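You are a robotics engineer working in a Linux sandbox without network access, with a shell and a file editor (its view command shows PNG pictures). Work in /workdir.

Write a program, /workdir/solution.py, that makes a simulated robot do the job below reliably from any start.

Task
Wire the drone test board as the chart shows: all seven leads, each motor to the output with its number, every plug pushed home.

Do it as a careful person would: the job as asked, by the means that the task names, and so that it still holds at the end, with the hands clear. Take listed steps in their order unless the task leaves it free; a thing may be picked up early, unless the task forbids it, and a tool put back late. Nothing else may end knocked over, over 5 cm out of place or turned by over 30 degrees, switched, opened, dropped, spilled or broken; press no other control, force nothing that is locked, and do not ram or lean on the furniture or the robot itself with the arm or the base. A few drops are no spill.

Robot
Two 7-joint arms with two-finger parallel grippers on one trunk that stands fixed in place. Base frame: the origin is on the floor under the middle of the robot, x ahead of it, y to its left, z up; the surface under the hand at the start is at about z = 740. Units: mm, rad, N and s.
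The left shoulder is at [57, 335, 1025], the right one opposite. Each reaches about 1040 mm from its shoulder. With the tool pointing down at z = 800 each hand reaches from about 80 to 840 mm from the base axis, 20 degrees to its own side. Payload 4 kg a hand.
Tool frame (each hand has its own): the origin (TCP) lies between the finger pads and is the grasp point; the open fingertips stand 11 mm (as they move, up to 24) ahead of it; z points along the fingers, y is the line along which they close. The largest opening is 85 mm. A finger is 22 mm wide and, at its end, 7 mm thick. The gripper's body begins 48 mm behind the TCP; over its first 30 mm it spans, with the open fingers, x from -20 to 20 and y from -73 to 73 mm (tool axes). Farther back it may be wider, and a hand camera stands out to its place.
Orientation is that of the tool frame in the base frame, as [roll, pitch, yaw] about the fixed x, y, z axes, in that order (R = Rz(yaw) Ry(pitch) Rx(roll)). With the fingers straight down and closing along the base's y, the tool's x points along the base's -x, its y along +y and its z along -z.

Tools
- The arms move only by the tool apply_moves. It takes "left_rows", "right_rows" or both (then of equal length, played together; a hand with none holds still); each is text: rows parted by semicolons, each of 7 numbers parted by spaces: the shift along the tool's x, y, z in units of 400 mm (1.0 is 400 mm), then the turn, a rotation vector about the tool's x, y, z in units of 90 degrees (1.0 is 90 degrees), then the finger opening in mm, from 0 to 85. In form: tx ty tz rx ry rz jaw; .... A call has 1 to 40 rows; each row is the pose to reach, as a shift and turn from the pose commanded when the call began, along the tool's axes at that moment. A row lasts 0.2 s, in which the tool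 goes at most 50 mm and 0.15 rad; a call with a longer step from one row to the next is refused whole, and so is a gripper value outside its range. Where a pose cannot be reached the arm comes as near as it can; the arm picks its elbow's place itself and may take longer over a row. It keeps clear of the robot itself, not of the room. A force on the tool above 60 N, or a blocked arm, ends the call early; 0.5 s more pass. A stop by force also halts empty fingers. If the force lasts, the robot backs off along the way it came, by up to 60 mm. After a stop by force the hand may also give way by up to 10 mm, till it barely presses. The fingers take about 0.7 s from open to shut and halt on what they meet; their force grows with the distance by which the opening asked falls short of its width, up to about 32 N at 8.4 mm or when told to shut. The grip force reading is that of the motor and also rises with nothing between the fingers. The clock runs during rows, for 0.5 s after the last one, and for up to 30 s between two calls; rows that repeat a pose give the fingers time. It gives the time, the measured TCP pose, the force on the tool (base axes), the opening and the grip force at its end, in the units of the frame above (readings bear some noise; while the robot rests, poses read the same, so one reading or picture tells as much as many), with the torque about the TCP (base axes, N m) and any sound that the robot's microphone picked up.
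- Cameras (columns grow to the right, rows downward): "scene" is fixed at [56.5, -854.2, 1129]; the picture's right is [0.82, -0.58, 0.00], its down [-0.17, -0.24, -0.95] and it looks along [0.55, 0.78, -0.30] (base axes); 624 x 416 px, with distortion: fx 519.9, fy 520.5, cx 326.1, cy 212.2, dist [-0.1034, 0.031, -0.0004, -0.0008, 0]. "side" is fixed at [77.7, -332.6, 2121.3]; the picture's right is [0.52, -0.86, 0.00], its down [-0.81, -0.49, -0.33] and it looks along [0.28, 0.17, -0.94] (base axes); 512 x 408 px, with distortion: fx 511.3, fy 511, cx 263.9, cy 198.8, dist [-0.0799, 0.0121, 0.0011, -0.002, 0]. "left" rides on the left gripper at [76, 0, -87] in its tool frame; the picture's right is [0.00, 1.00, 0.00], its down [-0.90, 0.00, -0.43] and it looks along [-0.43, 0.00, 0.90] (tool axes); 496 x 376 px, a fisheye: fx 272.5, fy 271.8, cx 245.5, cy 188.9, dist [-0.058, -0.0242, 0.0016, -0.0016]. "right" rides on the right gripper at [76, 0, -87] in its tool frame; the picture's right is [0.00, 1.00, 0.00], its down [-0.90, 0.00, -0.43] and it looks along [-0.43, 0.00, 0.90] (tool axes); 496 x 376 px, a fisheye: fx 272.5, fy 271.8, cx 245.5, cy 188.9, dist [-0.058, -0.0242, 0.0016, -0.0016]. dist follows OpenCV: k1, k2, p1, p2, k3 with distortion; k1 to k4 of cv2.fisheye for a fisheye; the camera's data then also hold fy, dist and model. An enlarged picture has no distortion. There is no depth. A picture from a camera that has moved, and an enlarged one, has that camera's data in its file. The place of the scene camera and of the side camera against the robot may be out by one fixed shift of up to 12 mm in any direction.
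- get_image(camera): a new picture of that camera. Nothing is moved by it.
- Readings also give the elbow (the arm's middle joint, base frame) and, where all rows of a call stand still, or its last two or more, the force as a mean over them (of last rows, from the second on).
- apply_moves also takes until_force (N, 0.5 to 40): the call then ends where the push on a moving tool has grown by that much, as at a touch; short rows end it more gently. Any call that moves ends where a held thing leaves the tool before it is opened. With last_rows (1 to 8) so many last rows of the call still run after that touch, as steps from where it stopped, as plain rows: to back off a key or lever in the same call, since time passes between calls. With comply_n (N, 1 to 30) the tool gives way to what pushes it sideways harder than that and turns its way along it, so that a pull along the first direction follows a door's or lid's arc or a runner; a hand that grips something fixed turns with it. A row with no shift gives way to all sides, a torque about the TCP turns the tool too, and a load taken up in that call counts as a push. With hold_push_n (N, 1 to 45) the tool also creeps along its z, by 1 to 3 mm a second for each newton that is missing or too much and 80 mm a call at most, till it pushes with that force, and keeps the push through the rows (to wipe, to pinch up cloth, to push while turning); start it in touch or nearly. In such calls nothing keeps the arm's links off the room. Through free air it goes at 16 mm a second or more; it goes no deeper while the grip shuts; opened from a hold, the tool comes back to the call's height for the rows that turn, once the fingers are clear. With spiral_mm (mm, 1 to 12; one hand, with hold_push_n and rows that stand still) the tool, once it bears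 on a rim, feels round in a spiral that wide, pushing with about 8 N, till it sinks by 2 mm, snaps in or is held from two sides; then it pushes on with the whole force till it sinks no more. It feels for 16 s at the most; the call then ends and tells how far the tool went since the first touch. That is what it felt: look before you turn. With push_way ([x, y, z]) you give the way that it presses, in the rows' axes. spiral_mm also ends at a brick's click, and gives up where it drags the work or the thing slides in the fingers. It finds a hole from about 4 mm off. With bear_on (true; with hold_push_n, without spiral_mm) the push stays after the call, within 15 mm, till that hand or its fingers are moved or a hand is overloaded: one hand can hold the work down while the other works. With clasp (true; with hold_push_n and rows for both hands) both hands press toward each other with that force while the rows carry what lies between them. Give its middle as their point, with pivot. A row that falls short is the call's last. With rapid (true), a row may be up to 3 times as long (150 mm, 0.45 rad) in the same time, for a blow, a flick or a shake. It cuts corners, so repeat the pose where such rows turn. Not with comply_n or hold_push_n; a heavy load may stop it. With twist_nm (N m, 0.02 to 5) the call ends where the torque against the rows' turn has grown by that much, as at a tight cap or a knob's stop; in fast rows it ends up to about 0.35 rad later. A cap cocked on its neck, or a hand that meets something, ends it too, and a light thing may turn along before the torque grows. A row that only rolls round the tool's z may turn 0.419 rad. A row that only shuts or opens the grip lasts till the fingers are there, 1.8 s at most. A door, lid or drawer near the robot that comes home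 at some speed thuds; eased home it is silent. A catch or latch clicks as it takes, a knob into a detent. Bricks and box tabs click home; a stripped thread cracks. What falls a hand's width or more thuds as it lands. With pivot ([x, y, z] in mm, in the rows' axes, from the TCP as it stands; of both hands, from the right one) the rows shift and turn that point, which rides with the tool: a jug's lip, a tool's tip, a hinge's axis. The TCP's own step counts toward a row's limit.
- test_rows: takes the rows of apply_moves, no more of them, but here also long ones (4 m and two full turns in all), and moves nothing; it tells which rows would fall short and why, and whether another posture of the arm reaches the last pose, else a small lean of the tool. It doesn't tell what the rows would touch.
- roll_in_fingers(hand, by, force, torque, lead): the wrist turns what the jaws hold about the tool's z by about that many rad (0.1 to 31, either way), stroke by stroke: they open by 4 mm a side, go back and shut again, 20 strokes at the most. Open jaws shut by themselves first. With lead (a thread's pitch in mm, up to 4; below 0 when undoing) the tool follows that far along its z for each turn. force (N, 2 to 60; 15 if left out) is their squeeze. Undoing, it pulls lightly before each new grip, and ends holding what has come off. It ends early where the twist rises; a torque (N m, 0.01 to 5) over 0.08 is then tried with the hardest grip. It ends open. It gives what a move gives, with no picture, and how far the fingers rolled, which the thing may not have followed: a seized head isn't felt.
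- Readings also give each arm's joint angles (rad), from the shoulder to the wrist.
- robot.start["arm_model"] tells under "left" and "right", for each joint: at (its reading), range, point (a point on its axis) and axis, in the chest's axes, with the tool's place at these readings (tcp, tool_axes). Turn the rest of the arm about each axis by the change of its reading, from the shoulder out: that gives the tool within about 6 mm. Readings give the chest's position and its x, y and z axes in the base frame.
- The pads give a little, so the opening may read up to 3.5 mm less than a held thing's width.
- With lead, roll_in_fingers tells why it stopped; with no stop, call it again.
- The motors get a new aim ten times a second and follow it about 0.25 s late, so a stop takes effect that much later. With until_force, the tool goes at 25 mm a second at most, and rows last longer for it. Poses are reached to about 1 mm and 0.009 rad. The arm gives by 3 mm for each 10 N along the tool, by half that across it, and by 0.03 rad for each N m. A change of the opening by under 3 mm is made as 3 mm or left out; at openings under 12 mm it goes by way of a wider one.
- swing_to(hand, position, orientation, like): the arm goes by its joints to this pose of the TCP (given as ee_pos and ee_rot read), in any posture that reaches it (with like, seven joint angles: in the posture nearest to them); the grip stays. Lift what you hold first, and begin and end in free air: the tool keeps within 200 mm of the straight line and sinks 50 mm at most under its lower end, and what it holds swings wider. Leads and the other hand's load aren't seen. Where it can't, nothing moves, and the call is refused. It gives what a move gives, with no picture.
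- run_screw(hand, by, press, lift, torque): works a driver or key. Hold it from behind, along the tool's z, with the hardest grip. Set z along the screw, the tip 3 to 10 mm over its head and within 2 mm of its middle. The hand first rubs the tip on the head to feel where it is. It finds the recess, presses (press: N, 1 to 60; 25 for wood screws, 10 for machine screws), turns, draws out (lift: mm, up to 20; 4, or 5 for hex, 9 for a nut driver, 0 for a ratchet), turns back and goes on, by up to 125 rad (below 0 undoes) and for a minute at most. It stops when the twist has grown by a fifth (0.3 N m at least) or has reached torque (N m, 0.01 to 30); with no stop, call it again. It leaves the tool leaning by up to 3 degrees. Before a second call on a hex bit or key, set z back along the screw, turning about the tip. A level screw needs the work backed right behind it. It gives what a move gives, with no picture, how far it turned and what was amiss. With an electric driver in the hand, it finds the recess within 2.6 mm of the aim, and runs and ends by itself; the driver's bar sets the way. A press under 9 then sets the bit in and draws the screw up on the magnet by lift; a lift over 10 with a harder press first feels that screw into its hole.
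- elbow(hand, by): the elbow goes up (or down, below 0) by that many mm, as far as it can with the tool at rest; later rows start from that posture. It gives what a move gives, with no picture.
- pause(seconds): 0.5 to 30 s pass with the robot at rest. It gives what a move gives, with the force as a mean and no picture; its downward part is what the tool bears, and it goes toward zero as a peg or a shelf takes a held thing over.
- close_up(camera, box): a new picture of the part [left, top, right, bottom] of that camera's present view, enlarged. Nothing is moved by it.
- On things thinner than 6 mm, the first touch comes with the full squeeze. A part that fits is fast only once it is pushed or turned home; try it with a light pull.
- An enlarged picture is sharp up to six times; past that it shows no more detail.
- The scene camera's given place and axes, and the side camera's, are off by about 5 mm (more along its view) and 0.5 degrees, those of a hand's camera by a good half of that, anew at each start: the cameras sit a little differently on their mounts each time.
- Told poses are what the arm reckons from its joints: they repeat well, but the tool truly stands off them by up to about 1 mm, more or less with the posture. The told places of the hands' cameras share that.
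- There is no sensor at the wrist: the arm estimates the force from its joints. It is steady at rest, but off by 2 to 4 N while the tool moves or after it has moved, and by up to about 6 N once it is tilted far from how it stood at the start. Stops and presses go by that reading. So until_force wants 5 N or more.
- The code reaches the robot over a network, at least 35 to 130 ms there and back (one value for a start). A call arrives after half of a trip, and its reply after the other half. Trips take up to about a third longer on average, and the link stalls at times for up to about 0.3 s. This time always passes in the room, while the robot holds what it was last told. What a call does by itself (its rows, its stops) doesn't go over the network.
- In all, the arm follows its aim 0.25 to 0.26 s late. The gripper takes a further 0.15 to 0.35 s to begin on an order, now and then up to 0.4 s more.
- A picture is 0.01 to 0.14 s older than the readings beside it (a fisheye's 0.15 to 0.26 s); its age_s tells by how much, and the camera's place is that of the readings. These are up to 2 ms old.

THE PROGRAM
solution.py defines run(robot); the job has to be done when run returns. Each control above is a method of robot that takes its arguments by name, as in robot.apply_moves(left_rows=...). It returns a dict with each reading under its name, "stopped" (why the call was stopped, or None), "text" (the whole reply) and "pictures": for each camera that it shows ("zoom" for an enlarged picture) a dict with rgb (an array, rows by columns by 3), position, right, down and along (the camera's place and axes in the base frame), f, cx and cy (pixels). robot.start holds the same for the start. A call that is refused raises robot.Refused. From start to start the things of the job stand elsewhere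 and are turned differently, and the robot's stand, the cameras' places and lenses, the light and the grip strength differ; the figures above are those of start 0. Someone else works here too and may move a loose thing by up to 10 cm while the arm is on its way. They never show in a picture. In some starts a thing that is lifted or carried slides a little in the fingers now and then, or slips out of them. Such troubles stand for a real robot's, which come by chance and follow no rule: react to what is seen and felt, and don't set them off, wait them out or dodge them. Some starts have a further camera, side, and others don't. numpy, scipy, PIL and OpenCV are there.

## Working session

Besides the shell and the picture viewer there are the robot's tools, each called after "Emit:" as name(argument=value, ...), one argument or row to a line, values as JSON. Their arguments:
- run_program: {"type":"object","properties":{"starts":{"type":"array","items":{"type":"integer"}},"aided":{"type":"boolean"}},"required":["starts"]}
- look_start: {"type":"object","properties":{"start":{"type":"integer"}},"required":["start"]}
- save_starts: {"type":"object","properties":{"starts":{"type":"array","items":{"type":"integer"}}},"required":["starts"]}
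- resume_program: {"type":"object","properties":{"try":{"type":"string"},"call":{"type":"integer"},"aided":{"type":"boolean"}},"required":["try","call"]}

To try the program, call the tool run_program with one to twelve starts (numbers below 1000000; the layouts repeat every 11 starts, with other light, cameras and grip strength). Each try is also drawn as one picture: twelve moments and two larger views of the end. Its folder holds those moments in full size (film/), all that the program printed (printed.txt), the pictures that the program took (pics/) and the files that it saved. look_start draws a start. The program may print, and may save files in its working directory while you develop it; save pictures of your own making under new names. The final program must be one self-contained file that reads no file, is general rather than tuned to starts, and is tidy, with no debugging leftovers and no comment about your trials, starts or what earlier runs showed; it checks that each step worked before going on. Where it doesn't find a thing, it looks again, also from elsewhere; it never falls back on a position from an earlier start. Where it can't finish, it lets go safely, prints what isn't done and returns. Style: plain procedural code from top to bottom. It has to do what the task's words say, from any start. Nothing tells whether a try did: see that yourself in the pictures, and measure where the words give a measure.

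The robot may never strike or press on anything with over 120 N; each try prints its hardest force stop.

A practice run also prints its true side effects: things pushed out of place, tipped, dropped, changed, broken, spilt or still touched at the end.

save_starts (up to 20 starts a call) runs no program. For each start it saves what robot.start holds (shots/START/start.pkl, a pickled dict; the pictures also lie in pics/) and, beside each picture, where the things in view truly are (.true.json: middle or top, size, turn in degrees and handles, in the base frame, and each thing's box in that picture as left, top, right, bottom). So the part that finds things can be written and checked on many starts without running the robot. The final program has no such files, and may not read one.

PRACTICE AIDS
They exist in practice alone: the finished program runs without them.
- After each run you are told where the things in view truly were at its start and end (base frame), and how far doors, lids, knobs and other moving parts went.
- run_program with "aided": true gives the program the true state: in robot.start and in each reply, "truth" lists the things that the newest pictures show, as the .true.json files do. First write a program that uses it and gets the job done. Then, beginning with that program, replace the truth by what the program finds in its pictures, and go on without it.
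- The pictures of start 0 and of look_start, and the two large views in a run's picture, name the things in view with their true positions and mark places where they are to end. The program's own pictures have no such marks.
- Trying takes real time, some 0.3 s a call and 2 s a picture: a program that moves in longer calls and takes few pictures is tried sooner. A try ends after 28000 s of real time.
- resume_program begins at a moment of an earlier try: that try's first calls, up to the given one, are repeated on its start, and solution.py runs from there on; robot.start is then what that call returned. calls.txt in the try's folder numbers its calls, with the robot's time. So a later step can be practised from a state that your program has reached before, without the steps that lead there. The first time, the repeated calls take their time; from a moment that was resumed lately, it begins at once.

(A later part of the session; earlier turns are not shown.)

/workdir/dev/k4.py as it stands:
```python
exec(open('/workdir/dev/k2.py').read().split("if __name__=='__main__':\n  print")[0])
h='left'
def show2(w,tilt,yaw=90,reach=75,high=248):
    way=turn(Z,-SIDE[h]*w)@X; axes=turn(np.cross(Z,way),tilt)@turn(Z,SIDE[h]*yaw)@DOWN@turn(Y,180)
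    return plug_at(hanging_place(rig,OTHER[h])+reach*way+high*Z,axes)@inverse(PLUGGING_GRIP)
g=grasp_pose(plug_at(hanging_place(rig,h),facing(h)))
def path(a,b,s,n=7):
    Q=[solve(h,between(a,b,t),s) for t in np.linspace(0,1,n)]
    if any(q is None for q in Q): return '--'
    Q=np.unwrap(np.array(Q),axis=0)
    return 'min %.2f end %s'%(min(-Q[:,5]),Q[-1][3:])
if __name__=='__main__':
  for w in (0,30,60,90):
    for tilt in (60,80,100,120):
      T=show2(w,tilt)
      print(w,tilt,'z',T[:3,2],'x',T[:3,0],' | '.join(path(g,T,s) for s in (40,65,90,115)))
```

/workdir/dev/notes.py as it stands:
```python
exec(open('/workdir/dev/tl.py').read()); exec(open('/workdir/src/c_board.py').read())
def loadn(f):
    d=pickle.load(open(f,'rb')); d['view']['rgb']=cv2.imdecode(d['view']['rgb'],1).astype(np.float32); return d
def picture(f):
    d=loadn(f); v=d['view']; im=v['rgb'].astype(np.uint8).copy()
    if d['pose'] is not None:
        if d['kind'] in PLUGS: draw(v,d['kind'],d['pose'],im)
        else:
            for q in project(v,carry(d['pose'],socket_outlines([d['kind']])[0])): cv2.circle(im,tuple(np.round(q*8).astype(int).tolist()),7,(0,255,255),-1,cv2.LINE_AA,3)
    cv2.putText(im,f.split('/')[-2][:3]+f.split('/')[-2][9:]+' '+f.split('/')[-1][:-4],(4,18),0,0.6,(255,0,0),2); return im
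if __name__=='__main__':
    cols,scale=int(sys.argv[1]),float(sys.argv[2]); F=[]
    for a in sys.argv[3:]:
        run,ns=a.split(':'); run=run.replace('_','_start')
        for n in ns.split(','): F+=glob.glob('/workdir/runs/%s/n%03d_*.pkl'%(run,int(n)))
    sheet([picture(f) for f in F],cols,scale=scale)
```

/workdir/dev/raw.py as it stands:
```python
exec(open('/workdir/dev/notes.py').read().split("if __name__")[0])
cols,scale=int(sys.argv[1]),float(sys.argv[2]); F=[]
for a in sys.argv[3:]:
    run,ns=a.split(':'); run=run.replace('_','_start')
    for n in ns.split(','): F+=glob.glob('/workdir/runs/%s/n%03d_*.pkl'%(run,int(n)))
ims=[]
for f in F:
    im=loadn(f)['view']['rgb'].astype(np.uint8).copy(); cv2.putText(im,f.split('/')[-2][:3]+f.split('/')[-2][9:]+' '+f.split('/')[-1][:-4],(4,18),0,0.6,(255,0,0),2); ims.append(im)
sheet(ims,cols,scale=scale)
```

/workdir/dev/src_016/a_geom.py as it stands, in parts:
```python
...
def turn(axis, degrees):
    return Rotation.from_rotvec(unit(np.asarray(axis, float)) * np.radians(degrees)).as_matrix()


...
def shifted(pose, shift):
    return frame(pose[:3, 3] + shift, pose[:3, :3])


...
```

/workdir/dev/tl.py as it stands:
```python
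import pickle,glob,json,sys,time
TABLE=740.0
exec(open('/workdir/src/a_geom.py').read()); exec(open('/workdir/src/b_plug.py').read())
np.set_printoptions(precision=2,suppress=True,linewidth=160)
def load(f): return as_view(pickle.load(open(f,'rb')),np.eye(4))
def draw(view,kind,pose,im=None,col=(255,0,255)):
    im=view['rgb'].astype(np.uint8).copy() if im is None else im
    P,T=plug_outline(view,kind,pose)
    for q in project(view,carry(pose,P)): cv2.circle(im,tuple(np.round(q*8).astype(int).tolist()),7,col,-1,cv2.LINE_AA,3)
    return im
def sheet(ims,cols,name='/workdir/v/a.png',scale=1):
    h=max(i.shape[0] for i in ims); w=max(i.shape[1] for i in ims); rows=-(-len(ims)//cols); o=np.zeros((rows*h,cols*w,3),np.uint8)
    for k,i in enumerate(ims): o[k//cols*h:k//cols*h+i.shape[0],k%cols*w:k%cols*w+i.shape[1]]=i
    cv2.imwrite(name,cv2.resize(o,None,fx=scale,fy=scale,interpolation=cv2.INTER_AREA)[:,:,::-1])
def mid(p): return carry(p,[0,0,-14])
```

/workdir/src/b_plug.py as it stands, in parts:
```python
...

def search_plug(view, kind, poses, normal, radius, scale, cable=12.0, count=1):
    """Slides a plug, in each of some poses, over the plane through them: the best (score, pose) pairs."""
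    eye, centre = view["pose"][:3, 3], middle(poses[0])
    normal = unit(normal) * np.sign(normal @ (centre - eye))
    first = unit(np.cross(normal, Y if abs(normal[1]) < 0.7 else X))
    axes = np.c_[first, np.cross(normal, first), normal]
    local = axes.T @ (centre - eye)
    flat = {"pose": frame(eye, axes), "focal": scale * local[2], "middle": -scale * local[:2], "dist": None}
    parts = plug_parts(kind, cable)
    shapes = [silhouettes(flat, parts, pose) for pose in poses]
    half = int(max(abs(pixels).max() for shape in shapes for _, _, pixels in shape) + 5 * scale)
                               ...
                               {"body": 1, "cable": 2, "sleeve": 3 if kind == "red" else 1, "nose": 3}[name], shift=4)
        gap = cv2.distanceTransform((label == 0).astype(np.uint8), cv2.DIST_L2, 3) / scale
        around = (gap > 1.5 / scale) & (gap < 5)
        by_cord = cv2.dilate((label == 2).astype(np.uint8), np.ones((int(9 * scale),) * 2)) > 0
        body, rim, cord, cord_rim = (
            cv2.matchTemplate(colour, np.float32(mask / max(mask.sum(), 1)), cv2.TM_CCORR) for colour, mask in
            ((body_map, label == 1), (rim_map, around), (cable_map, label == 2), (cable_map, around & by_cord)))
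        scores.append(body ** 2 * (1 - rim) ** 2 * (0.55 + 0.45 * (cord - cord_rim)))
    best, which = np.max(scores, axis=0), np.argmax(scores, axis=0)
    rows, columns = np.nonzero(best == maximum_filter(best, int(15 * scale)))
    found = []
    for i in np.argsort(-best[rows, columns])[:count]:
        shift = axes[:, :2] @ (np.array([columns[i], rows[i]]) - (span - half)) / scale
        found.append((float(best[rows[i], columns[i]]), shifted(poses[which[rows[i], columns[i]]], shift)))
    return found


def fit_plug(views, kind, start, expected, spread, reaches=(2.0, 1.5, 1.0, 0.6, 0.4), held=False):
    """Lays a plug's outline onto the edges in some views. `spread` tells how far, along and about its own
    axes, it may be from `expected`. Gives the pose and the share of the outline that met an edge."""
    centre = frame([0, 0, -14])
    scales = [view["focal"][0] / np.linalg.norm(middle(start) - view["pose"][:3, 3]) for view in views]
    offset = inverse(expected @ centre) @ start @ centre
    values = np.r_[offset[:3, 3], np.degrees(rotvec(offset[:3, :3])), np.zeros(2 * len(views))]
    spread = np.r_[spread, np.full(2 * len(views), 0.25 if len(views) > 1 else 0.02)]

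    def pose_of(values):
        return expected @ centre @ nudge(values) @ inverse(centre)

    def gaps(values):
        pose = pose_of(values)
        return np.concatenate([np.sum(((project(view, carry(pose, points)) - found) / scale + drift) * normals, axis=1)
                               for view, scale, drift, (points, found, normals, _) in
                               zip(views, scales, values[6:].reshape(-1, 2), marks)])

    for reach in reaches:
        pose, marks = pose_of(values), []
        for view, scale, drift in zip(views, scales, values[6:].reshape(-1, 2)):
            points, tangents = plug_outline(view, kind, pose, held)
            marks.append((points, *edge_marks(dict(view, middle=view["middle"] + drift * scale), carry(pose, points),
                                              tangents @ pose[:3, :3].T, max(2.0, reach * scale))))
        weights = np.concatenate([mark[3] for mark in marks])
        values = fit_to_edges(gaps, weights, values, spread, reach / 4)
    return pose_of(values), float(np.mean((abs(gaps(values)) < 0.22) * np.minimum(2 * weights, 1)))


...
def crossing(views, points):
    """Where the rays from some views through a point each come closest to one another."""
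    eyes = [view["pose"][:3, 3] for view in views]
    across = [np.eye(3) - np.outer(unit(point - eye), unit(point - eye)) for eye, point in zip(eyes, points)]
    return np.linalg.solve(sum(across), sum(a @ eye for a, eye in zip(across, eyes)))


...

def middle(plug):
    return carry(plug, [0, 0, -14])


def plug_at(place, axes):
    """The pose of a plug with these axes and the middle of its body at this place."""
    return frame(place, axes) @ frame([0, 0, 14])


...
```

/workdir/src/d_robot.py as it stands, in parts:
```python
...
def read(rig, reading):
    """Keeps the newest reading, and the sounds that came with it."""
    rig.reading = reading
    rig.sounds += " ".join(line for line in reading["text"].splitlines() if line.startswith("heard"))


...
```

View /workdir/v/a.png

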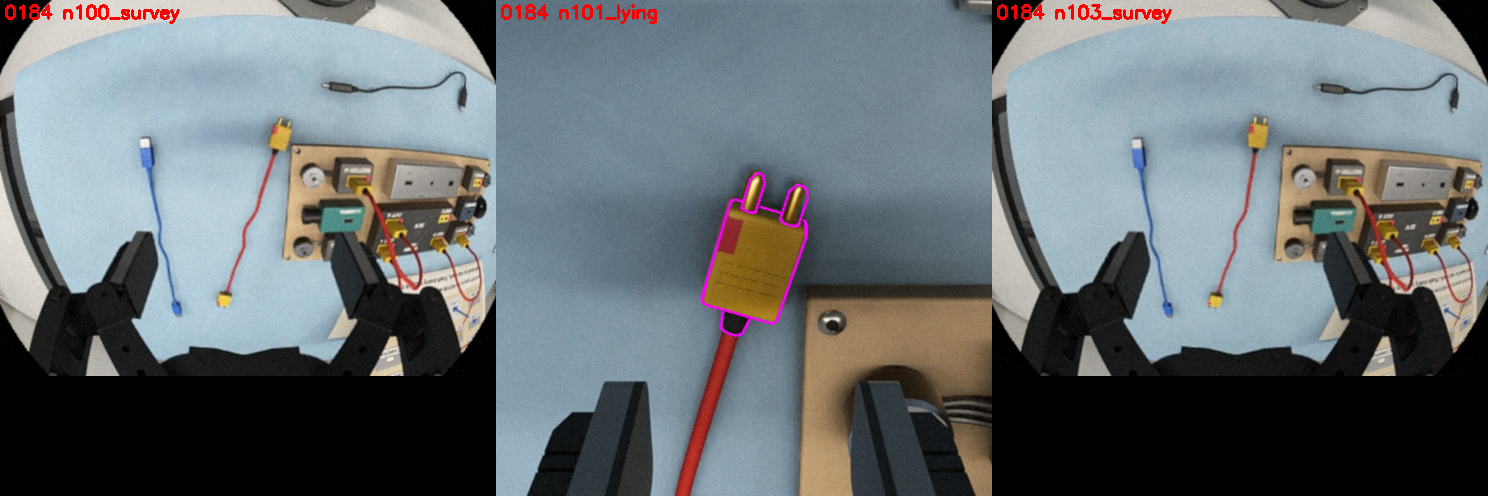

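```bash
cd /workdir && sed -n 236,330p runs/018_start4/log.txt | cut -c1-260
```

```text
  c202 t=351.4 elbow {'hand': 'left', 'by': -66.10420261811596} l [444.7  81.7 918.5] q=[ 1.9 -2.  -1.1  0.2] sw=84 F=[-0.6, 0.1, -0.7] w=60.5
  c203 t=357.9 pause {'seconds': 6.0} 
n043 t=357.9 c=206 hanging black at [458.6  57.9 830.1] axis [ 0.  0. -1.] yaw -90 swing=0.71
  c207 t=361.3 apply  l [437.7  96.9 907.2] q=[ 2.2 -1.8 -0.7 -0.5] sw=61 F=[0.5, -1.2, -2.6] w=60.5
n044 t=361.3 c=208 second black at [456.7  42.4 823.3] axis [-0.07 -0.07 -1.  ] yaw -123 TRUE [ 0.9 -1.5 -1.7] tilt 5/5 share=0.89 band=-0.01
  c209 t=364.9 apply  l [480.1  77.  882.2] q=[ 1.5 -2.2 -1.5  1. ] sw=100 F=[0.2, -1.4, -0.4] w=60.5
n045 t=364.9 c=210 closer black at [456.3  43.3 824.2] axis [-0.06 -0.07 -1.  ] yaw -124 TRUE [ 0.4 -0.6 -0.8] tilt 5/6 share=0.89
  c211 t=366.8 apply  l [461.4  50.1 839.5] q=[ 1.5 -2.1 -1.4  1. ] sw=100 F=[0.5, 0.7, 1.1] w=60.5
  c212 t=368.5 apply  l [461.5  50.2 839.6] q=[ 1.5 -2.1 -1.4  1. ] sw=100 F=[0.5, 0.6, 1.1] w=12.9
n046 t=368.5 c=213 held black at [457.2  42.9 824.8] axis [-0.06 -0.08 -1.  ] yaw -124 TRUE [ 0.1 -0.2 -0.2] tilt 5/6 share=0.68 moved=[-0.1  0.5 -0.2 -0.2 -0.   0. ] grip=[-0.2  0.5 -0.2 -0.2 -0.2  0. ]
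  c214 t=374.8 apply  l [502.6  88.1 980.1] q=[ 1.9 -1.9 -1.1 -1.7] sw=41 F=[-1.3, -0.7, -1.6] w=12.9 | r [502.7 -87.9 980.2] q=[ 1.9 -1.9 -1.1 -1.7] sw=41 F=[0.8, 1.3, -1.2] w=13.3
n047 t=374.8 c=215 held black at [509.9  88.9 964.1] axis [ 0.  0. -1.] yaw -0 TRUE [-0.1 -0.9 -0.9] tilt 0/0 share=0.87 moved=[-0.  -0.   0.1  0.1 -0.   0. ] grip=[-0.3  0.5 -0.1 -0.1 -0.3  0. ]
n048 t=374.8 c=216 held black at [508.6 -87.4 963.7] axis [ 0. -0. -1.] yaw 0 TRUE [ 0.6 -0.6 -1.3] tilt 0/0 share=0.79 moved=[ 0.1 -0.1  0.   0.3  0.  -0. ] grip=[ 0.5  0.4  1.4  0.2 -0.3 -0. ]
  c217 t=376.3 apply  l [580.5 112.4 968.9] q=[ 1.8 -1.8 -1.1 -1.5] sw=45 F=[-1.2, -0.1, -0.7] w=12.9 | r [599.3 -59.  970.1] q=[ 1.6 -1.8 -1.2 -1.5] sw=47 F=[0.4, 1.4, -1.8] w=0.0
     >> stopped in row 4 (right hand): the held thing left the tool; the commanded pose is now the measured one
t=376.3 c=217 TROUBLE stopped in row 4 (right hand): the held thing left the tool; the commanded pose is now the measured one grip={'left': 'good', 'right': 'good'}
  c218 t=377.9 pause {'seconds': 1} 
  c219 t=379.2 apply  r [599.5 -59.2 970.3] q=[ 1.6 -1.8 -1.2 -1.5] sw=47 F=[-0.2, 1.3, -0.2] w=34.7
  c220 t=380.6 apply  r [ 568.2  -58.7 1021.4] q=[ 1.6 -1.9 -1.2 -1.4] sw=45 F=[0.6, 0.9, -2.6] w=34.7
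  c221 t=382.8 apply  r [ 504.4 -310.4  965.3] q=[ 1.6 -2.3 -1.5 -0.8] sw=61 F=[0.5, 1.5, 0.2] w=34.7
  c222 t=385.0 elbow {'hand': 'left', 'by': -174.75516500545413} l [580.6 112.1 968.7] q=[ 1.8 -1.4 -1.7 -1.5] sw=88 F=[-0.5, -0.2, -0.8] w=12.9
  c223 t=389.7 apply  l [ 465.2   47.3 1100.6] q=[ 1.5 -2.  -1.7  0.1] sw=116 F=[1.5, -0.5, -0.8] w=12.9
  c224 t=391.1 elbow {'hand': 'left', 'by': 65.34822142527838} l [ 465.6   47.5 1100.9] q=[ 1.5 -2.2 -1.5  0.2] sw=97 F=[-0.5, -1.8, -1.6] w=12.9
  c225 t=395.4 apply  l [ 502.4  -53.7 1071. ] q=[ 2.3 -0.4 -0.9  0.6] sw=92 F=[-1.8, -1.3, -1.3] w=13.3 | r [444.9 -82.  916.9] q=[ 1.9 -2.  -1.1  0.2] sw=90 F=[0.1, -0.2, -1.1] w=60.1
  c226 t=402.0 pause {'seconds': 6.0} 
n049 t=402.0 c=229 miss black at [445.  -30.  830.1] axis [ 0.  0. -1.] yaw 90 
  c230 t=406.7 pause {'seconds': 3.0} 
n050 t=406.7 c=233 miss black at [445.  -30.  830.1] axis [ 0.  0. -1.] yaw 90 
  c234 t=411.3 pause {'seconds': 3.0} 
n051 t=411.3 c=237 miss black at [445.  -30.  830.1] axis [ 0.  0. -1.] yaw 90 
t=411.3 c=237 TROUBLE the hanging plug is not to be made out grip={'left': 'good', 'right': None}
  c238 t=414.0 pause {'seconds': 1} 
  c239 t=415.4 apply  r [ 444.8 -114.   991. ] q=[ 1.8 -2.1 -1.3  0.2] sw=94 F=[-0.7, -0.4, -1.9] w=60.1
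  c240 t=418.7 apply  r [ 504.4 -309.9  964.5] q=[ 1.6 -2.3 -1.5 -0.8] sw=59 F=[-1.3, 1.0, -0.1] w=60.1
  c241 t=421.5 apply  l [ 502.  -213.1 1071.3] q=[ 2.  -0.4 -1.   0.5] sw=89 F=[0.0, -0.6, -1.2] w=12.9
  c242 t=425.0 pause {'seconds': 3} 
  c243 t=430.4 apply  l [445.   99.4 789.4] q=[ 1.8 -1.7 -1.6 -0.1] sw=89 F=[-1.4, -1.4, 0.7] w=12.9
  c244 t=431.6 apply  l [445.   99.3 789.4] q=[ 1.8 -1.7 -1.6 -0.1] sw=88 F=[-1.5, -1.3, 0.9] w=34.7
  c245 t=433.5 apply  l [445.5  99.2 990.1] q=[ 1.5 -2.1 -1.8  0.1] sw=80 F=[-0.9, -1.0, -2.9] w=34.7
  c246 t=436.9 apply  l [503.8 310.6 965.5] q=[ 1.6 -2.2 -1.5 -0.9] sw=66 F=[-0.8, -1.9, -1.5] w=34.7
  c247 t=438.8 apply  l [505.1 309.7 964.4] q=[ 1.6 -2.2 -1.5 -0.9] sw=66 F=[0.2, -0.4, -0.1] w=85.0 | r [ 505.2 -310.   964.7] q=[ 1.6 -2.3 -1.5 -0.8] sw=59 F=[0.1, 0.8, 0.7] w=84.6
n052 t=438.8 c=248 survey None found=[(0.48, 444.0, 93.0), (0.23, 652.0, 454.0), (0.22, 353.0, 587.0), (0.21, 665.0, 447.0), (0.21, 665.0, 172.0), (0.21, 655.0, 169.0), (0.16, 700.0, 451.0), (0.16, 699.0, 168.0), (0.16, 677.0, 491.0)]
n053 t=438.8 c=249 survey None found=[(0.35, 449.0, -143.0), (0.24, 654.0, -458.0), (0.2, 651.0, -160.0), (0.18, 597.0, -188.0), (0.16, 701.0, -453.0), (0.16, 682.0, -498.0)]
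  c250 t=442.1 apply  l [445.2  93.  964.7] q=[ 1.6 -2.3 -1.5 -1.3] sw=59 F=[-0.2, 0.6, -1.2] w=85.0 | r [ 505.1 -310.1  964.6] q=[ 1.6 -2.3 -1.5 -0.8] sw=59 F=[0.8, -0.3, -0.6] w=84.6
  c251 t=444.1 apply  l [443.5  92.7 844.6] q=[ 1.8 -2.1 -1.2 -1.5] sw=58 F=[-1.2, 0.5, 0.9] w=34.7
n054 t=444.1 c=252 lying black at [444.9  94.  746.1] axis [0.98 0.18 0.04] yaw -169 TRUE [ 1.8 -0.7 -0.8] tilt 90/88 merits=[1.08 1.08 1.07 0.86 0.86 0.86] edge=False room=1.0 band=-0.02
  c253 t=449.6 apply  l [445.6  93.8 808. ] q=[ 1.8 -1.8 -1.5  1.1] sw=83 F=[-0.6, -0.8, 1.3] w=25.0
  c254 t=450.9 apply  l [444.9  93.6 780.9] q=[ 1.8 -1.7 -1.5  1.3] sw=84 F=[-0.8, 0.8, 1.3] w=25.0
  c255 t=452.5 apply {'until_force': 8} l [445.7  94.5 765.4] q=[ 1.8 -1.7 -1.5  1.3] sw=84 F=[-0.1, -1.2, 1.2] w=25.0
  c256 t=453.7 apply  l [445.7  94.5 765.4] q=[ 1.8 -1.7 -1.5  1.3] sw=84 F=[-0.2, -1.2, 1.3] w=16.8
  c257 t=454.9 apply  l [445.7  94.4 765.5] q=[ 1.8 -1.7 -1.5  1.3] sw=84 F=[-0.2, -1.2, 1.2] w=25.4
t=454.9 c=257 TROUBLE the fingers missed the plug grip={'left': None, 'right': None}
  c258 t=456.4 pause {'seconds': 1} 
  c259 t=457.6 apply  l [445.7  94.4 765.5] q=[ 1.8 -1.7 -1.5  1.3] sw=84 F=[-0.2, -1.2, 1.1] w=35.1
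  c260 t=459.5 apply  l [445.2  95.2 990.2] q=[ 1.5 -2.1 -1.8  1.5] sw=80 F=[0.0, -1.1, -2.4] w=35.1
  c261 t=460.9 apply  l [444.4  95.2 990.1] q=[ 1.5 -2.1 -1.7  1.2] sw=76 F=[-0.1, -1.5, 0.2] w=35.1
  c262 t=465.9 apply  l [505.9 309.6 964.6] q=[ 1.6 -2.5 -1.3 -0.7] sw=44 F=[-1.0, -1.9, -0.1] w=35.1
  c263 t=467.0 apply  r [ 505.1 -310.1  965.9] q=[ 1.6 -2.3 -1.5 -0.8] sw=59 F=[0.1, 1.4, -1.1] w=84.6
  c264 t=468.4 apply  l [504.8 310.  965.6] q=[ 1.6 -2.5 -1.3 -0.7] sw=43 F=[-0.2, -1.3, -0.5] w=85.0 | r [ 505.4 -310.3  964.6] q=[ 1.6 -2.3 -1.5 -0.8] sw=59 F=[0.3, 0.5, 0.3] w=84.6
n055 t=468.4 c=265 survey None found=[(0.45, 445.0, 94.0), (0.23, 652.0, 457.0), (0.22, 352.0, 588.0), (0.22, 657.0, 171.0), (0.21, 667.0, 172.0), (0.17, 700.0, 453.0), (0.16, 701.0, 169.0), (0.16, 679.0, 494.0), (0.15, 346.0, 251.0)]
n056 t=468.4 c=266 survey None found=[(0.35, 448.0, -144.0), (0.24, 651.0, -457.0), (0.22, 597.0, -187.0), (0.21, 665.0, -450.0), (0.19, 652.0, -159.0), (0.16, 678.0, -497.0), (0.16, 698.0, -453.0)]
  c267 t=472.5 apply  l [352.7 588.9 964.1] q=[ 1.8 -2.4 -1.3 -0. ] sw=50 F=[0.8, -2.3, -1.0] w=85.0 | r [ 504.4 -310.1  964.5] q=[ 1.6 -2.3 -1.5 -0.8] sw=58 F=[0.1, 0.3, -1.0] w=84.6
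  c268 t=474.4 apply  l [352.5 587.5 845.5] q=[ 2.  -2.2 -1.1 -0.2] sw=50 F=[0.0, -0.1, 0.5] w=34.7
n057 t=474.4 c=269 lying black at [349.3 573.1 745.6] axis [-0.21  0.98  0.05] yaw -78 merits=[0.25 0.26 0.24 0.16 0.16 0.15] edge=False room=0.46 band=-0.02
  c270 t=476.7 apply  l [351.8 587.3 965.6] q=[ 1.8 -2.4 -1.3 -0. ] sw=50 F=[-1.6, -0.2, -1.7] w=34.7
  c271 t=479.2 apply  l [505.7 309.4 965.4] q=[ 1.6 -2.5 -1.3 -0.7] sw=44 F=[-1.4, 1.2, -0.6] w=34.7 | r [ 449.1 -143.5  965.1] q=[ 1.6 -2.4 -1.4 -1.2] sw=53 F=[1.0, 0.2, -1.3] w=84.6
  c272 t=481.2 apply  r [ 448.5 -143.7  844.9] q=[ 1.8 -2.2 -1.1 -1.3] sw=53 F=[1.0, 2.0, 0.4] w=35.1
n058 t=481.2 c=273 lying black at [ 448.5 -140.4  745.4] axis [-0.42 -0.91 -0.05] yaw 65 TRUE [ 2.6 -1.3  0.1] tilt 90/87 merits=[0.56 0.69 0.67 0.58 0.63 0.62] edge=False room=0.98 band=0.0
  c274 t=484.8 apply  r [ 448.6 -140.9  781.7] q=[ 1.9 -1.9 -1.2 -0.4] sw=65 F=[0.2, 1.7, -0.8] w=25.4
  c275 t=486.6 apply {'until_force': 8} r [ 448.1 -141.1  764.2] q=[ 1.9 -1.9 -1.2 -0.4] sw=64 F=[0.5, 1.2, -0.5] w=25.4
  c276 t=487.8 apply  r [ 448.1 -141.1  764.3] q=[ 1.9 -1.9 -1.2 -0.4] sw=64 F=[0.5, 1.0, -0.6] w=11.3
  c277 t=490.8 apply  r [ 477.6  -76.2 1090.4] q=[ 1.1 -2.3 -1.8 -0. ] sw=66 F=[0.1, 0.6, -1.5] w=11.3
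  c278 t=493.3 apply  r [ 449.4 -390.2 1089.7] q=[ 1.5 -2.3 -1.8  0.5] sw=69 F=[-0.6, 1.4, -0.7] w=10.9
  c279 t=495.1 apply  r [ 449.5 -389.7 1090.2] q=[ 1.5 -2.3 -1.8  0.9] sw=69 F=[0.6, 1.1, -1.9] w=10.9
  c280 t=499.1 apply  l [445.3  82.2 917.4] q=[ 1.9 -2.2 -0.9  0.3] sw=75 F=[-0.5, -0.5, -1.0] w=60.1 | r [ 444.3  -70.1 1087.1] q=[ 1.3 -2.4 -1.7  0.4] sw=56 F=[0.2, 0.4, -0.8] w=10.9
  c281 t=505.6 pause {'seconds': 6.0} 
n059 t=505.6 c=284 hanging black at [437.9 -30.  830.1] axis [ 0.  0. -1.] yaw -90 swing=0.0
  c285 t=508.9 apply  l [416.6   9.5 907. ] q=[ 2.1 -2.  -0.3 -0.6] sw=34 F=[0.4, 0.4, -1.8] w=60.1
n060 t=508.9 c=286 second black at [437.8 -32.  835.7] axis [ 0.13 -0.17 -0.98] yaw -43 share=0.18 band=-0.01
t=508.9 c=286 TROUBLE the hanging plug's pose is not to be made out grip={'left': None, 'right': 'flat'}
  c287 t=510.9 pause {'seconds': 1} 
  c288 t=512.5 apply  l [401.3  37.4 990.1] q=[ 2.1 -2.3 -0.6 -0.3] sw=43 F=[-1.6, -1.6, -3.1] w=60.1
  c289 t=515.3 apply  l [506.  309.8 964.9] q=[ 1.6 -2.5 -1.3 -0.6] sw=39 F=[-1.2, -2.2, -0.5] w=60.1
  c290 t=519.2 apply  l [444.7  82.1 918.5] q=[ 1.9 -2.2 -0.9  0.4] sw=71 F=[-1.6, -0.7, -1.8] w=60.1 | r [ 445.1  -69.5 1085.6] q=[ 1.2 -2.4 -1.7  0.4] sw=56 F=[-0.4, 1.0, -1.4] w=10.9
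  c291 t=520.5 elbow {'hand': 'left', 'by': -63.44259130266211} l [444.8  82.2 918.5] q=[ 1.9 -2.  -1.1  0.2] sw=84 F=[-1.0, -2.0, -2.1] w=60.1
  c292 t=527.0 pause {'seconds': 6.0} 
n061 t=527.0 c=295 hanging black at [427.9 -30.  830.1] axis [ 0.  0. -1.] yaw -90 swing=0.0
  c296 t=530.5 apply  l [406.1   9.8 907.3] q=[ 2.2 -1.8 -0.5 -0.8] sw=44 F=[0.6, -0.3, -1.7] w=60.1
n062 t=530.5 c=297 second black at [426.2 -31.7 831.7] axis [ 0.02 -0.05 -1.  ] yaw -147 share=0.1 band=0.04
t=530.5 c=297 TROUBLE the hanging plug's pose is not to be made out grip={'left': None, 'right': 'flat'}
  c298 t=532.4 pause {'seconds': 1} 
  c299 t=534.0 apply  l [391.4  37.8 990.2] q=[ 2.1 -2.1 -0.7 -0.5] sw=50 F=[-1.7, -2.5, -2.9] w=60.1
  c300 t=536.8 apply  l [504.7 310.1 965.2] q=[ 1.6 -2.4 -1.3 -0.7] sw=47 F=[-1.1, -1.2, -1.3] w=60.1
  c301 t=538.7 apply  r [ 444.9   -9.5 1085.3] q=[ 1.1 -2.4 -1.8  0.3] sw=57 F=[0.1, 0.4, -0.2] w=10.9
  c302 t=542.3 pause {'seconds': 3} 
```

```bash
cd /workdir && python3 dev/raw.py 4 0.9 018_4:43,49,54,58,59,60,61,62 && grep -n "hanging\|second" runs/018_start5/log.txt | sed -n 5,12p | cut -c1-200
```

```text
48:n008 t=114.4 c=54 hanging red at [422.9  29.3 830.2] axis [ 0.  0. -1.] yaw -90 TRUE [ 6.7  3.1 -4.8] tilt 3/0 swing=5.76
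49:  c55 t=120.2 pause {'seconds': 4.035768870655323} 
50:n009 t=120.2 c=58 hanging red at [422.9  26.4 830.2] axis [ 0.  0. -1.] yaw -90 TRUE [ 9.6  3.1 -4.8] tilt 3/0 swing=0.0
52:n010 t=123.6 c=60 second red at [426.3  36.4 835.8] axis [-0.05 -0.01 -1.  ] yaw -114 TRUE [ 0.5 -0.5  0.8] tilt 3/3 share=0.85 band=1.55
130:  c113 t=221.4 pause {'seconds': 6.0} 
131:n022 t=221.4 c=116 hanging red at [440.7  25.7 830.2] axis [ 0.  0. -1.] yaw -90 TRUE [0.3 0.3 0.2] tilt 1/0 swing=0.0
133:n023 t=224.8 c=118 second red at [441.4  25.  830.2] axis [-0.01  0.02 -1.  ] yaw -90 TRUE [ 0.9 -0.4  0.2] tilt 1/1 share=0.89 band=1.71
145:  c130 t=249.8 pause {'seconds': 6.0} 
```

View /workdir/v/a.png

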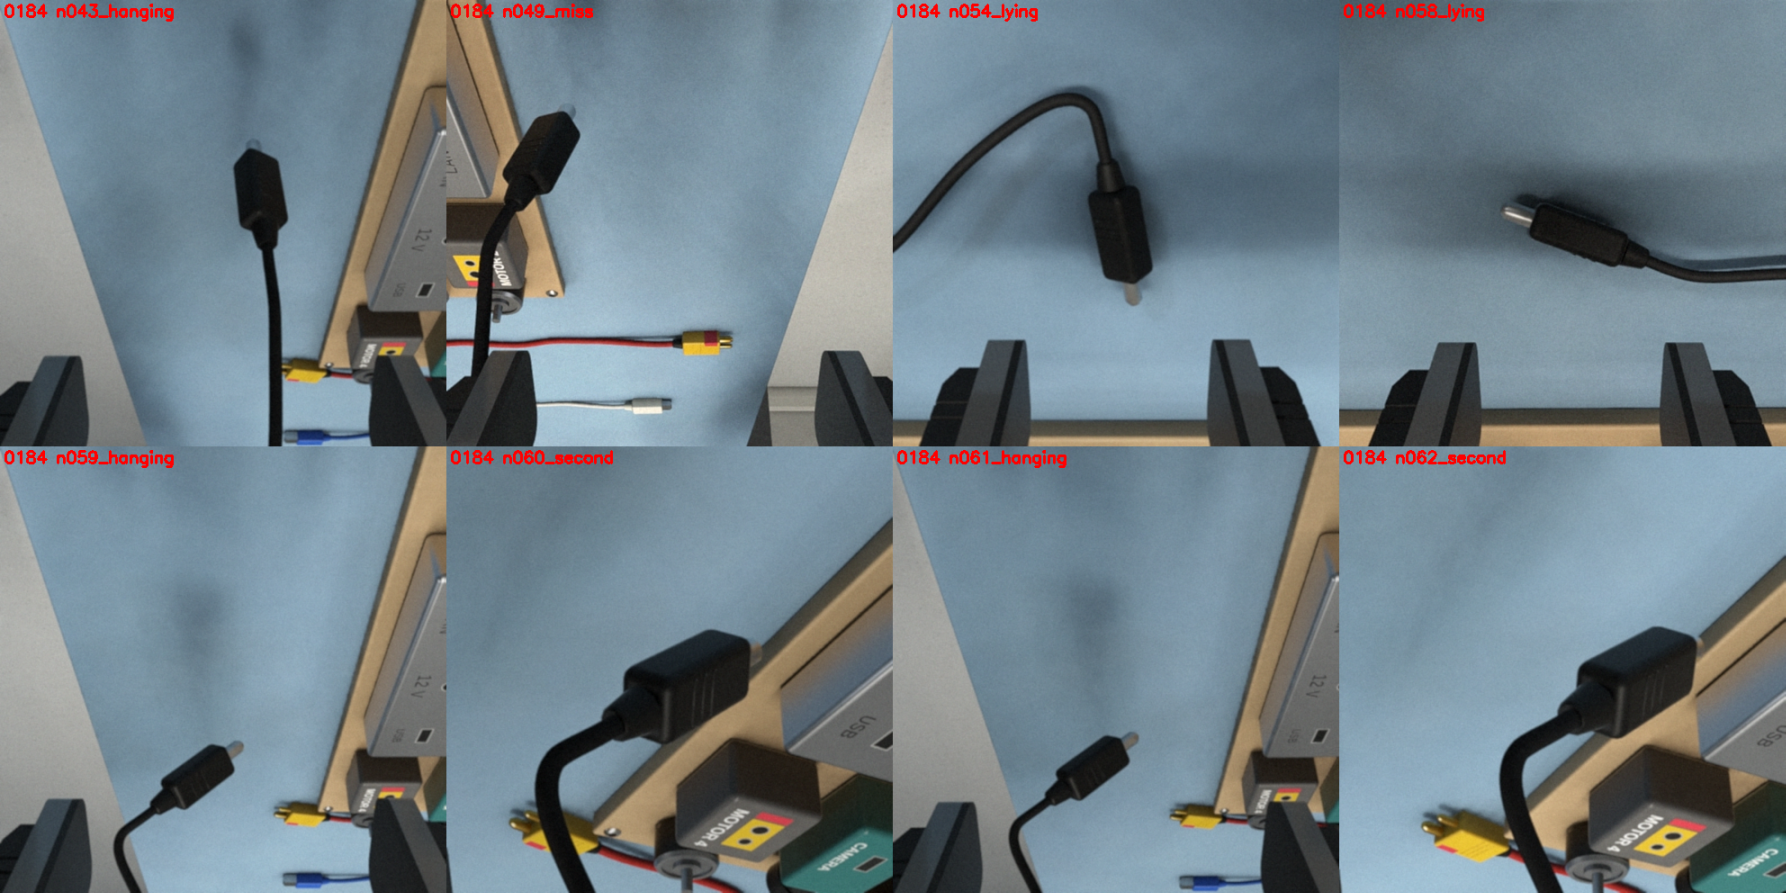

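```bash
cd /workdir && cat dev/kin.py dev/k7.py && grep -h "second\|closer" runs/018_start[0-5]/log.txt | awk '{for(i=1;i<=NF;i++) if($i ~ /^share=/) print $4,$5,substr($i,7)}' | sort | awk '{k=$1" "$2; a[k]=a[k]" "$3} END{for(k in a) print k,a[k]}'
```

```text
import numpy as np,pickle
from scipy.spatial.transform import Rotation as Rot
d=pickle.load(open('/workdir/shots/0/start.pkl','rb')); AM=d['arm_model']; CH=np.array(d['chest position'])
def rot(ax,a):
    K=np.array([[0,-ax[2],ax[1]],[ax[2],0,-ax[0]],[-ax[1],ax[0],0]]); return np.eye(3)+np.sin(a)*K+(1-np.cos(a))*K@K
def Rx(a): return rot([1,0,0],a)
def Ry(a): return rot([0,1,0],a)
def Rz(a): return rot([0,0,1],a)
def fk(h,q):
    m=AM[h]; R=np.eye(3); t=np.zeros(3); P=[];A=[]
    for i in range(7):
        ax=np.array(m['axis'][i]); ax/=np.linalg.norm(ax); p=np.array(m['point'][i])
        P.append(R@p+t+CH); A.append(R@ax)
        r=rot(ax,q[i]-m['at'][i]); t=t+R@(p-r@p); R=R@r
    return R@np.array(m['tcp'])+t+CH, R@np.array(m['tool_axes']).T, np.array(P), np.array(A)
def elbow_for(h,p,R,sw):
    s=np.array([60,335 if h=='left' else -335,1025.]); w=p-309.5*R[:,2]; L=np.linalg.norm(w-s); n=(w-s)/L
    a=(420.8**2-314.3**2+L*L)/(2*L)
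    if abs(a)>420.8: return None
    up=np.array([0,0,1.])-n*n[2]; up/=np.linalg.norm(up); out=np.cross(up,n)*(1 if h=='left' else -1)
    return s+a*n+np.sqrt(420.8**2-a*a)*(up*np.cos(sw)+out*np.sin(sw))
def ik(h,p,R,sw,q0=None):
    p=np.array(p,float); e=elbow_for(h,p,R,sw)
    if e is None: return None
    q=np.array(AM[h]['at'] if q0 is None else q0,float)
    for it in range(200):
        p1,R1,P,A=fk(h,q)
        J=np.vstack([np.cross(A,p1-P).T,300*A.T,0.05*np.c_[np.cross(A[:3],P[3]-P[:3]).T,np.zeros((3,4))]])
        err=np.r_[p-p1,300*Rot.from_matrix(R@R1.T).as_rotvec(),0.05*(e-P[3])]
        dq=np.linalg.solve(J.T@J+20*np.eye(7),J.T@err); dq*=min(1,0.3/np.abs(dq).max()); q+=dq
        if np.abs(dq).max()<1e-4: break
    if q[5]<0: q[4]+=np.pi;q[5]*=-1;q[6]+=np.pi
    return (q+np.pi)%(2*np.pi)-np.pi
def flip(q):
    q=q.copy(); q[4]+=np.pi;q[5]*=-1;q[6]+=np.pi; return (q+np.pi)%(2*np.pi)-np.pi
D=np.diag([-1.,1,-1]); rad=np.radians
if __name__=='__main__':
    np.set_printoptions(precision=2,suppress=True,linewidth=150)
    phi=rad(32)
    def show(name,h,p,R):
        print(name,h,p,' | '.join('%d: %s'%(s,(lambda q:'--' if q is None else np.array2string(flip(q)[3:]))(ik(h,p,R,rad(s)))) for s in (30,55,80)))
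    for h,sg in (('left',1),('right',-1)):
        for y in (260,0,-350):
            show('taker',h,[480,y,830],Rz(-sg*rad(90))@D@Ry(-phi))
            for psi in (60,90):
                show('holdG%d'%psi,h,[550,y,1070],Ry(-rad(psi))@Rz(-sg*rad(90))@D@Ry(-phi))
            show('holdR',h,[480,y+sg*70,1085],Rz(-sg*rad(90))@D)
        for p in ([645,-107,810],[540,-52,810],[645,75,810],[540,250,810]) if h=='left' else ([645,-180,810],[540,-180,810],[645,0,810],[540,-350,810]):
            show('ins',h,p,D@Ry(-phi))
        for p in ([420,sg*200,765],[420,sg*420,765],[780,sg*300,765]):
            show('pick',h,p,D)
exec(open('/workdir/dev/k4.py').read().split("if __name__=='__main__':\n  for w")[0])
for w,tilt,yaw,reach,high in ((28,85,85,78,240),(28,60,90,65,265),(28,40,90,50,280),(28,20,90,30,285),(45,40,90,50,280),(60,40,90,50,280),(45,20,90,30,285),(0,0,90,0,288),(0,0,110,0,288),(0,0,70,0,288)):
    T=show2(w,tilt,yaw,reach,high)
    print(w,tilt,yaw,'z',T[:3,2],'x',T[:3,0],' | '.join(path(g,T,s) for s in (65,85,105,130)))
second black  0.1 0.13 0.14 0.16 0.18 0.19 0.89 0.89 0.9 0.9 0.91 0.91 0.91 0.91 0.92 0.92 0.92 0.92
closer black  0.89 0.89 0.91 0.91 0.92 0.92 0.92 0.92 0.93 0.93 0.93 0.93
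closer red  0.87 0.88 0.88 0.88 0.88 0.89 0.89 0.89 0.89 0.89 0.89 0.9 0.9 0.9 0.9 0.9 0.9 0.9 0.9 0.9 0.9 0.9 0.91 0.91 0.91 0.91 0.91 0.91 0.91 0.91 0.91 0.92 0.92 0.92 0.92 0.92 0.92 0.92 0.92 0.92 0.92 0.92 0.92 0.93 0.93 0.93
second red  0.34 0.84 0.84 0.85 0.85 0.86 0.86 0.87 0.87 0.87 0.87 0.87 0.87 0.88 0.88 0.88 0.88 0.88 0.88 0.88 0.88 0.88 0.89 0.89 0.89 0.89 0.89 0.89 0.89 0.89 0.89 0.89 0.89 0.9 0.9 0.9 0.9 0.9 0.9 0.91 0.91 0.91 0.92 0.92 0.92 0.92 0.93
closer blue  0.82 0.84 0.85 0.85 0.86 0.86 0.86 0.88 0.88 0.88 0.91 0.91
second blue  0.84 0.87 0.88 0.88 0.88 0.89 0.89 0.9 0.9 0.92 0.92 0.94
second white  0.91 0.93 0.93 0.93 0.93 0.95 0.95 0.96 0.96 0.97 0.97 0.98
closer white  0.87 0.93 0.94 0.94 0.94 0.95 0.95 0.95 0.96 0.96 0.97 0.97
```

```bash
cd /workdir && grep -n "hanging\|second\|miss" runs/018_start4/log.txt | sed -n 14,40p | cut -c1-190; echo; grep -n "hanging\|second\|miss" runs/018_start5/log.txt | sed -n 12,20p | cut -c1-190; ls shots/0; python3 -c "
import json;d=json.load(open('/workdir/shots/0/pics/000_side.true.json'));print([t for t in (d if isinstance(d,list) else d['things']) if 'plug' in t['name']][:2])"
```

```text
223:n039 t=329.4 c=189 hanging black at [444.3  -7.1 830.1] axis [ 0.  0. -1.] yaw 90 swing=0.0
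225:n040 t=332.7 c=191 second black at [444.9  15.6 813.8] axis [-0.    0.04 -1.  ] yaw 90 TRUE [ 1.6 -0.2 -1.3] tilt 2/2 share=0.9 band=-0.01
237:  c203 t=357.9 pause {'seconds': 6.0} 
238:n043 t=357.9 c=206 hanging black at [458.6  57.9 830.1] axis [ 0.  0. -1.] yaw -90 swing=0.71
240:n044 t=361.3 c=208 second black at [456.7  42.4 823.3] axis [-0.07 -0.07 -1.  ] yaw -123 TRUE [ 0.9 -1.5 -1.7] tilt 5/5 share=0.89 band=-0.01
252:  c218 t=377.9 pause {'seconds': 1} 
260:  c226 t=402.0 pause {'seconds': 6.0} 
261:n049 t=402.0 c=229 miss black at [445.  -30.  830.1] axis [ 0.  0. -1.] yaw 90 
262:  c230 t=406.7 pause {'seconds': 3.0} 
263:n050 t=406.7 c=233 miss black at [445.  -30.  830.1] axis [ 0.  0. -1.] yaw 90 
264:  c234 t=411.3 pause {'seconds': 3.0} 
265:n051 t=411.3 c=237 miss black at [445.  -30.  830.1] axis [ 0.  0. -1.] yaw 90 
266:t=411.3 c=237 TROUBLE the hanging plug is not to be made out grip={'left': 'good', 'right': None}
267:  c238 t=414.0 pause {'seconds': 1} 
271:  c242 t=425.0 pause {'seconds': 3} 
287:t=454.9 c=257 TROUBLE the fingers missed the plug grip={'left': None, 'right': None}
288:  c258 t=456.4 pause {'seconds': 1} 
311:  c281 t=505.6 pause {'seconds': 6.0} 
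312:n059 t=505.6 c=284 hanging black at [437.9 -30.  830.1] axis [ 0.  0. -1.] yaw -90 swing=0.0
314:n060 t=508.9 c=286 second black at [437.8 -32.  835.7] axis [ 0.13 -0.17 -0.98] yaw -43 share=0.18 band=-0.01
315:t=508.9 c=286 TROUBLE the hanging plug's pose is not to be made out grip={'left': None, 'right': 'flat'}
316:  c287 t=510.9 pause {'seconds': 1} 
321:  c292 t=527.0 pause {'seconds': 6.0} 
322:n061 t=527.0 c=295 hanging black at [427.9 -30.  830.1] axis [ 0.  0. -1.] yaw -90 swing=0.0
324:n062 t=530.5 c=297 second black at [426.2 -31.7 831.7] axis [ 0.02 -0.05 -1.  ] yaw -147 share=0.1 band=0.04
325:t=530.5 c=297 TROUBLE the hanging plug's pose is not to be made out grip={'left': None, 'right': 'flat'}
326:  c298 t=532.4 pause {'seconds': 1} 

145:  c130 t=249.8 pause {'seconds': 6.0} 
146:n026 t=249.8 c=133 hanging red at [422.9 -31.4 830.2] axis [ 0.  0. -1.] yaw 90 TRUE [ 6.6 -3.1 -4.8] tilt 5/0 swing=4.52
147:  c134 t=254.8 pause {'seconds': 3.3075071469827613} 
148:n027 t=254.8 c=137 hanging red at [423.6 -30.7 830.2] axis [ 0.  0. -1.] yaw 90 TRUE [ 6.3 -2.4 -5.8] tilt 5/0 swing=0.0
150:n028 t=258.2 c=139 second red at [425.9 -38.3 835.8] axis [-0.08  0.04 -1.  ] yaw -243 TRUE [-1.  -0.7 -0.1] tilt 5/5 share=0.88 band=1.61
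159:  c146 t=273.3 pause {'seconds': 1} 
167:  c154 t=297.6 pause {'seconds': 6.0} 
168:n031 t=297.6 c=157 hanging red at [464.3  59.3 830.2] axis [ 0.  0. -1.] yaw -90 TRUE [-0.3 -1.3  1.2] tilt 14/0 swing=0.0
170:n032 t=300.9 c=159 second red at [465.2  58.7 829.1] axis [-0.16 -0.12 -0.98] yaw -114 TRUE [ 0.8 -1.5  0.1] tilt 14/12 share=0.34 band=0.38
pics
start.pkl
[{'name': 'yellow power plug', 'centre': [461.0, 210.0, 745.0], 'size': [21.0, 11.0, 46.0], 'yaw': -92.0, 'tilt': 90, 'foot_top_z': [740.0, 751.0], 'box': [170, 147, 182, 162]}, {'name': 'yellow power plug', 'centre': [749.0, 210.0, 746.0], 'size': [21.0, 11.0, 46.0], 'yaw': -89.0, 'tilt': 87, 'foot_top_z': [740.0, 753.0], 'box': [224, 75, 235, 86]}]
```

```bash
cd /workdir && cp -r src dev/src_018 && python3 - <<'E'
s=open('src/b_plug.py').read()
old=s[s.index('def search_plug('):s.index('    eye, centre = view["pose"][:3, 3], middle(poses[0])')]
new='''def search_plug(view, kind, poses, normal, radius, scale, cable=12.0, count=None):
    """Slides a plug, in each of some poses, over the plane through them. Gives (score, pose) pairs:
    the best place for each pose, or with `count` so many best places of all."""
'''
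s=s.replace(old,new)
old=s[s.index('    best, which = np.max(scores, axis=0)'):s.index('def fit_plug(')]
new='''    if count is None:
        peaks = [(i, *np.unravel_index(score.argmax(), score.shape)) for i, score in enumerate(scores)]
    else:
        best, which = np.max(scores, axis=0), np.argmax(scores, axis=0)
        rows, columns = np.nonzero(best == maximum_filter(best, int(15 * scale)))
        peaks = [(which[rows[i], columns[i]], rows[i], columns[i]) for i in np.argsort(-best[rows, columns])[:count]]
    return [(float(scores[i][row, column]), shifted(poses[i], axes[:, :2] @ (np.array([column, row]) - span + half) / scale))
            for i, row, column in peaks]


'''
s=s.replace(old,new)
s=s.replace('''def middle(plug):''','''def leaning(plug, tilts, rolls):
    """A hanging plug's poses when it is tilted by these angles, each in all directions, and rolled by those."""
    ways = [turn(turn(Z, way) @ X, tilt) for tilt in tilts for way in np.linspace(0, 360, 1 + tilt // 4, endpoint=False)]
    return [plug_at(middle(plug), way @ turn(Z, roll) @ plug[:3, :3]) for way in ways for roll in rolls]


def plug_in_views(views, kind, upright, tilts):
    """The pose of a plug that hangs near an upright one, from two views, and the share of its outline that fits."""
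    poses = leaning(upright, tilts, range(-60, 91, 30))
    pairs = sorted(zip(*(search_plug(view, kind, poses, Z, 24, 1.4, cable=8) for view in views)),
                   key=lambda pair: -pair[0][0] * pair[1][0])
    starts = [plug_at(crossing(views, [middle(a), middle(b)]), a[:3, :3]) for (_, a), (_, b) in pairs[:12]]
    return max((fit_plug(views, kind, start, start, [4, 4, 4, 10, 10, 15], (3, 2, 1.2, 0.6, 0.6)) for start in starts),
               key=lambda fit: fit[1])


def middle(plug):''')
open('src/b_plug.py','w').write(s)
E
cat > dev/t9.py <<'E'
exec(open('/workdir/dev/notes.py').read().split("if __name__")[0])
def get(run,n): return loadn(glob.glob('/workdir/runs/%s/n%03d_*.pkl'%(run,n))[0])
ims=[]
for run,a,b in (('018_start4',43,44),('018_start4',59,60),('018_start4',61,62),('018_start5',31,32),('018_start4',49,None)):
    d=get(run,a); kind=d['kind']; v=d['view']; t=time.time()
    up=d['pose']; exp=plug_at([445,np.sign(middle(up)[1]+1e-9)*30 if 0 else middle(up)[1],830],up[:3,:3])
    R=search_plug(v,kind,leaning(exp,(0,25,50),(0,60,120)),Z,60,1.0,cable=8); sc,rough=max(R,key=lambda r:r[0])
    print(run,a,kind,'coarse',round(sc,2),middle(rough),rough[:3,2],'%.1fs'%(time.time()-t),len(R))
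    if b is None: ims.append(draw(v,kind,rough)); continue
    views=[v,get(run,b)['view']]
    for tilts in ((0,),(0,16,32,48,64)):
        t=time.time(); p,sh=plug_in_views(views,kind,plug_at(middle(rough),up[:3,:3]),tilts)
        print('   ',tilts,round(sh,2),middle(p),p[:3,2],'tilt %.0f'%np.degrees(np.arccos(-p[2,2])),'%.1fs'%(time.time()-t))
    ims+=[draw(w,kind,p) for w in views]
sheet(ims,5,scale=0.8)
E
python3 dev/t9.py
```

```text
018_start4 43 black coarse 0.55 [455.    49.86 830.  ] [-0.18 -0.38 -0.91] 0.1s 63
    (0,) 0.88 [456.69  42.49 823.38] [-0.07 -0.07 -1.  ] tilt 5 0.3s
    (0, 16, 32, 48, 64) 0.88 [456.69  42.49 823.38] [-0.07 -0.07 -1.  ] tilt 5 3.8s
018_start4 59 black coarse 0.7 [433. -38. 830.] [ 0.76  0.09 -0.64] 0.6s 63
    (0,) 0.15 [432.51 -23.11 835.37] [ 0.01  0.34 -0.94] tilt 20 0.3s
    (0, 16, 32, 48, 64) 0.9 [434.96 -18.32 840.28] [ 0.72 -0.14 -0.68] tilt 47 5.3s
018_start4 61 black coarse 0.64 [434. -31. 830.] [ 0.72 -0.27 -0.64] 0.6s 63
    (0,) 0.15 [436.96 -25.83 833.2 ] [ 0.17  0.02 -0.99] tilt 10 0.3s
    (0, 16, 32, 48, 64) 0.89 [435.26 -15.56 837.43] [ 0.71 -0.14 -0.69] tilt 47 5.2s
018_start5 31 red coarse 0.48 [462.    58.29 830.  ] [-0.41 -0.09 -0.91] 0.1s 63
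    (0,) 0.73 [464.94  60.49 830.41] [-0.19 -0.13 -0.97] tilt 13 0.3s
    (0, 16, 32, 48, 64) 0.73 [464.91  60.62 830.52] [-0.19 -0.13 -0.97] tilt 13 4.3s
018_start4 49 black coarse 0.36 [478. -72. 830.] [ 0.    0.77 -0.64] 0.4s 63
```

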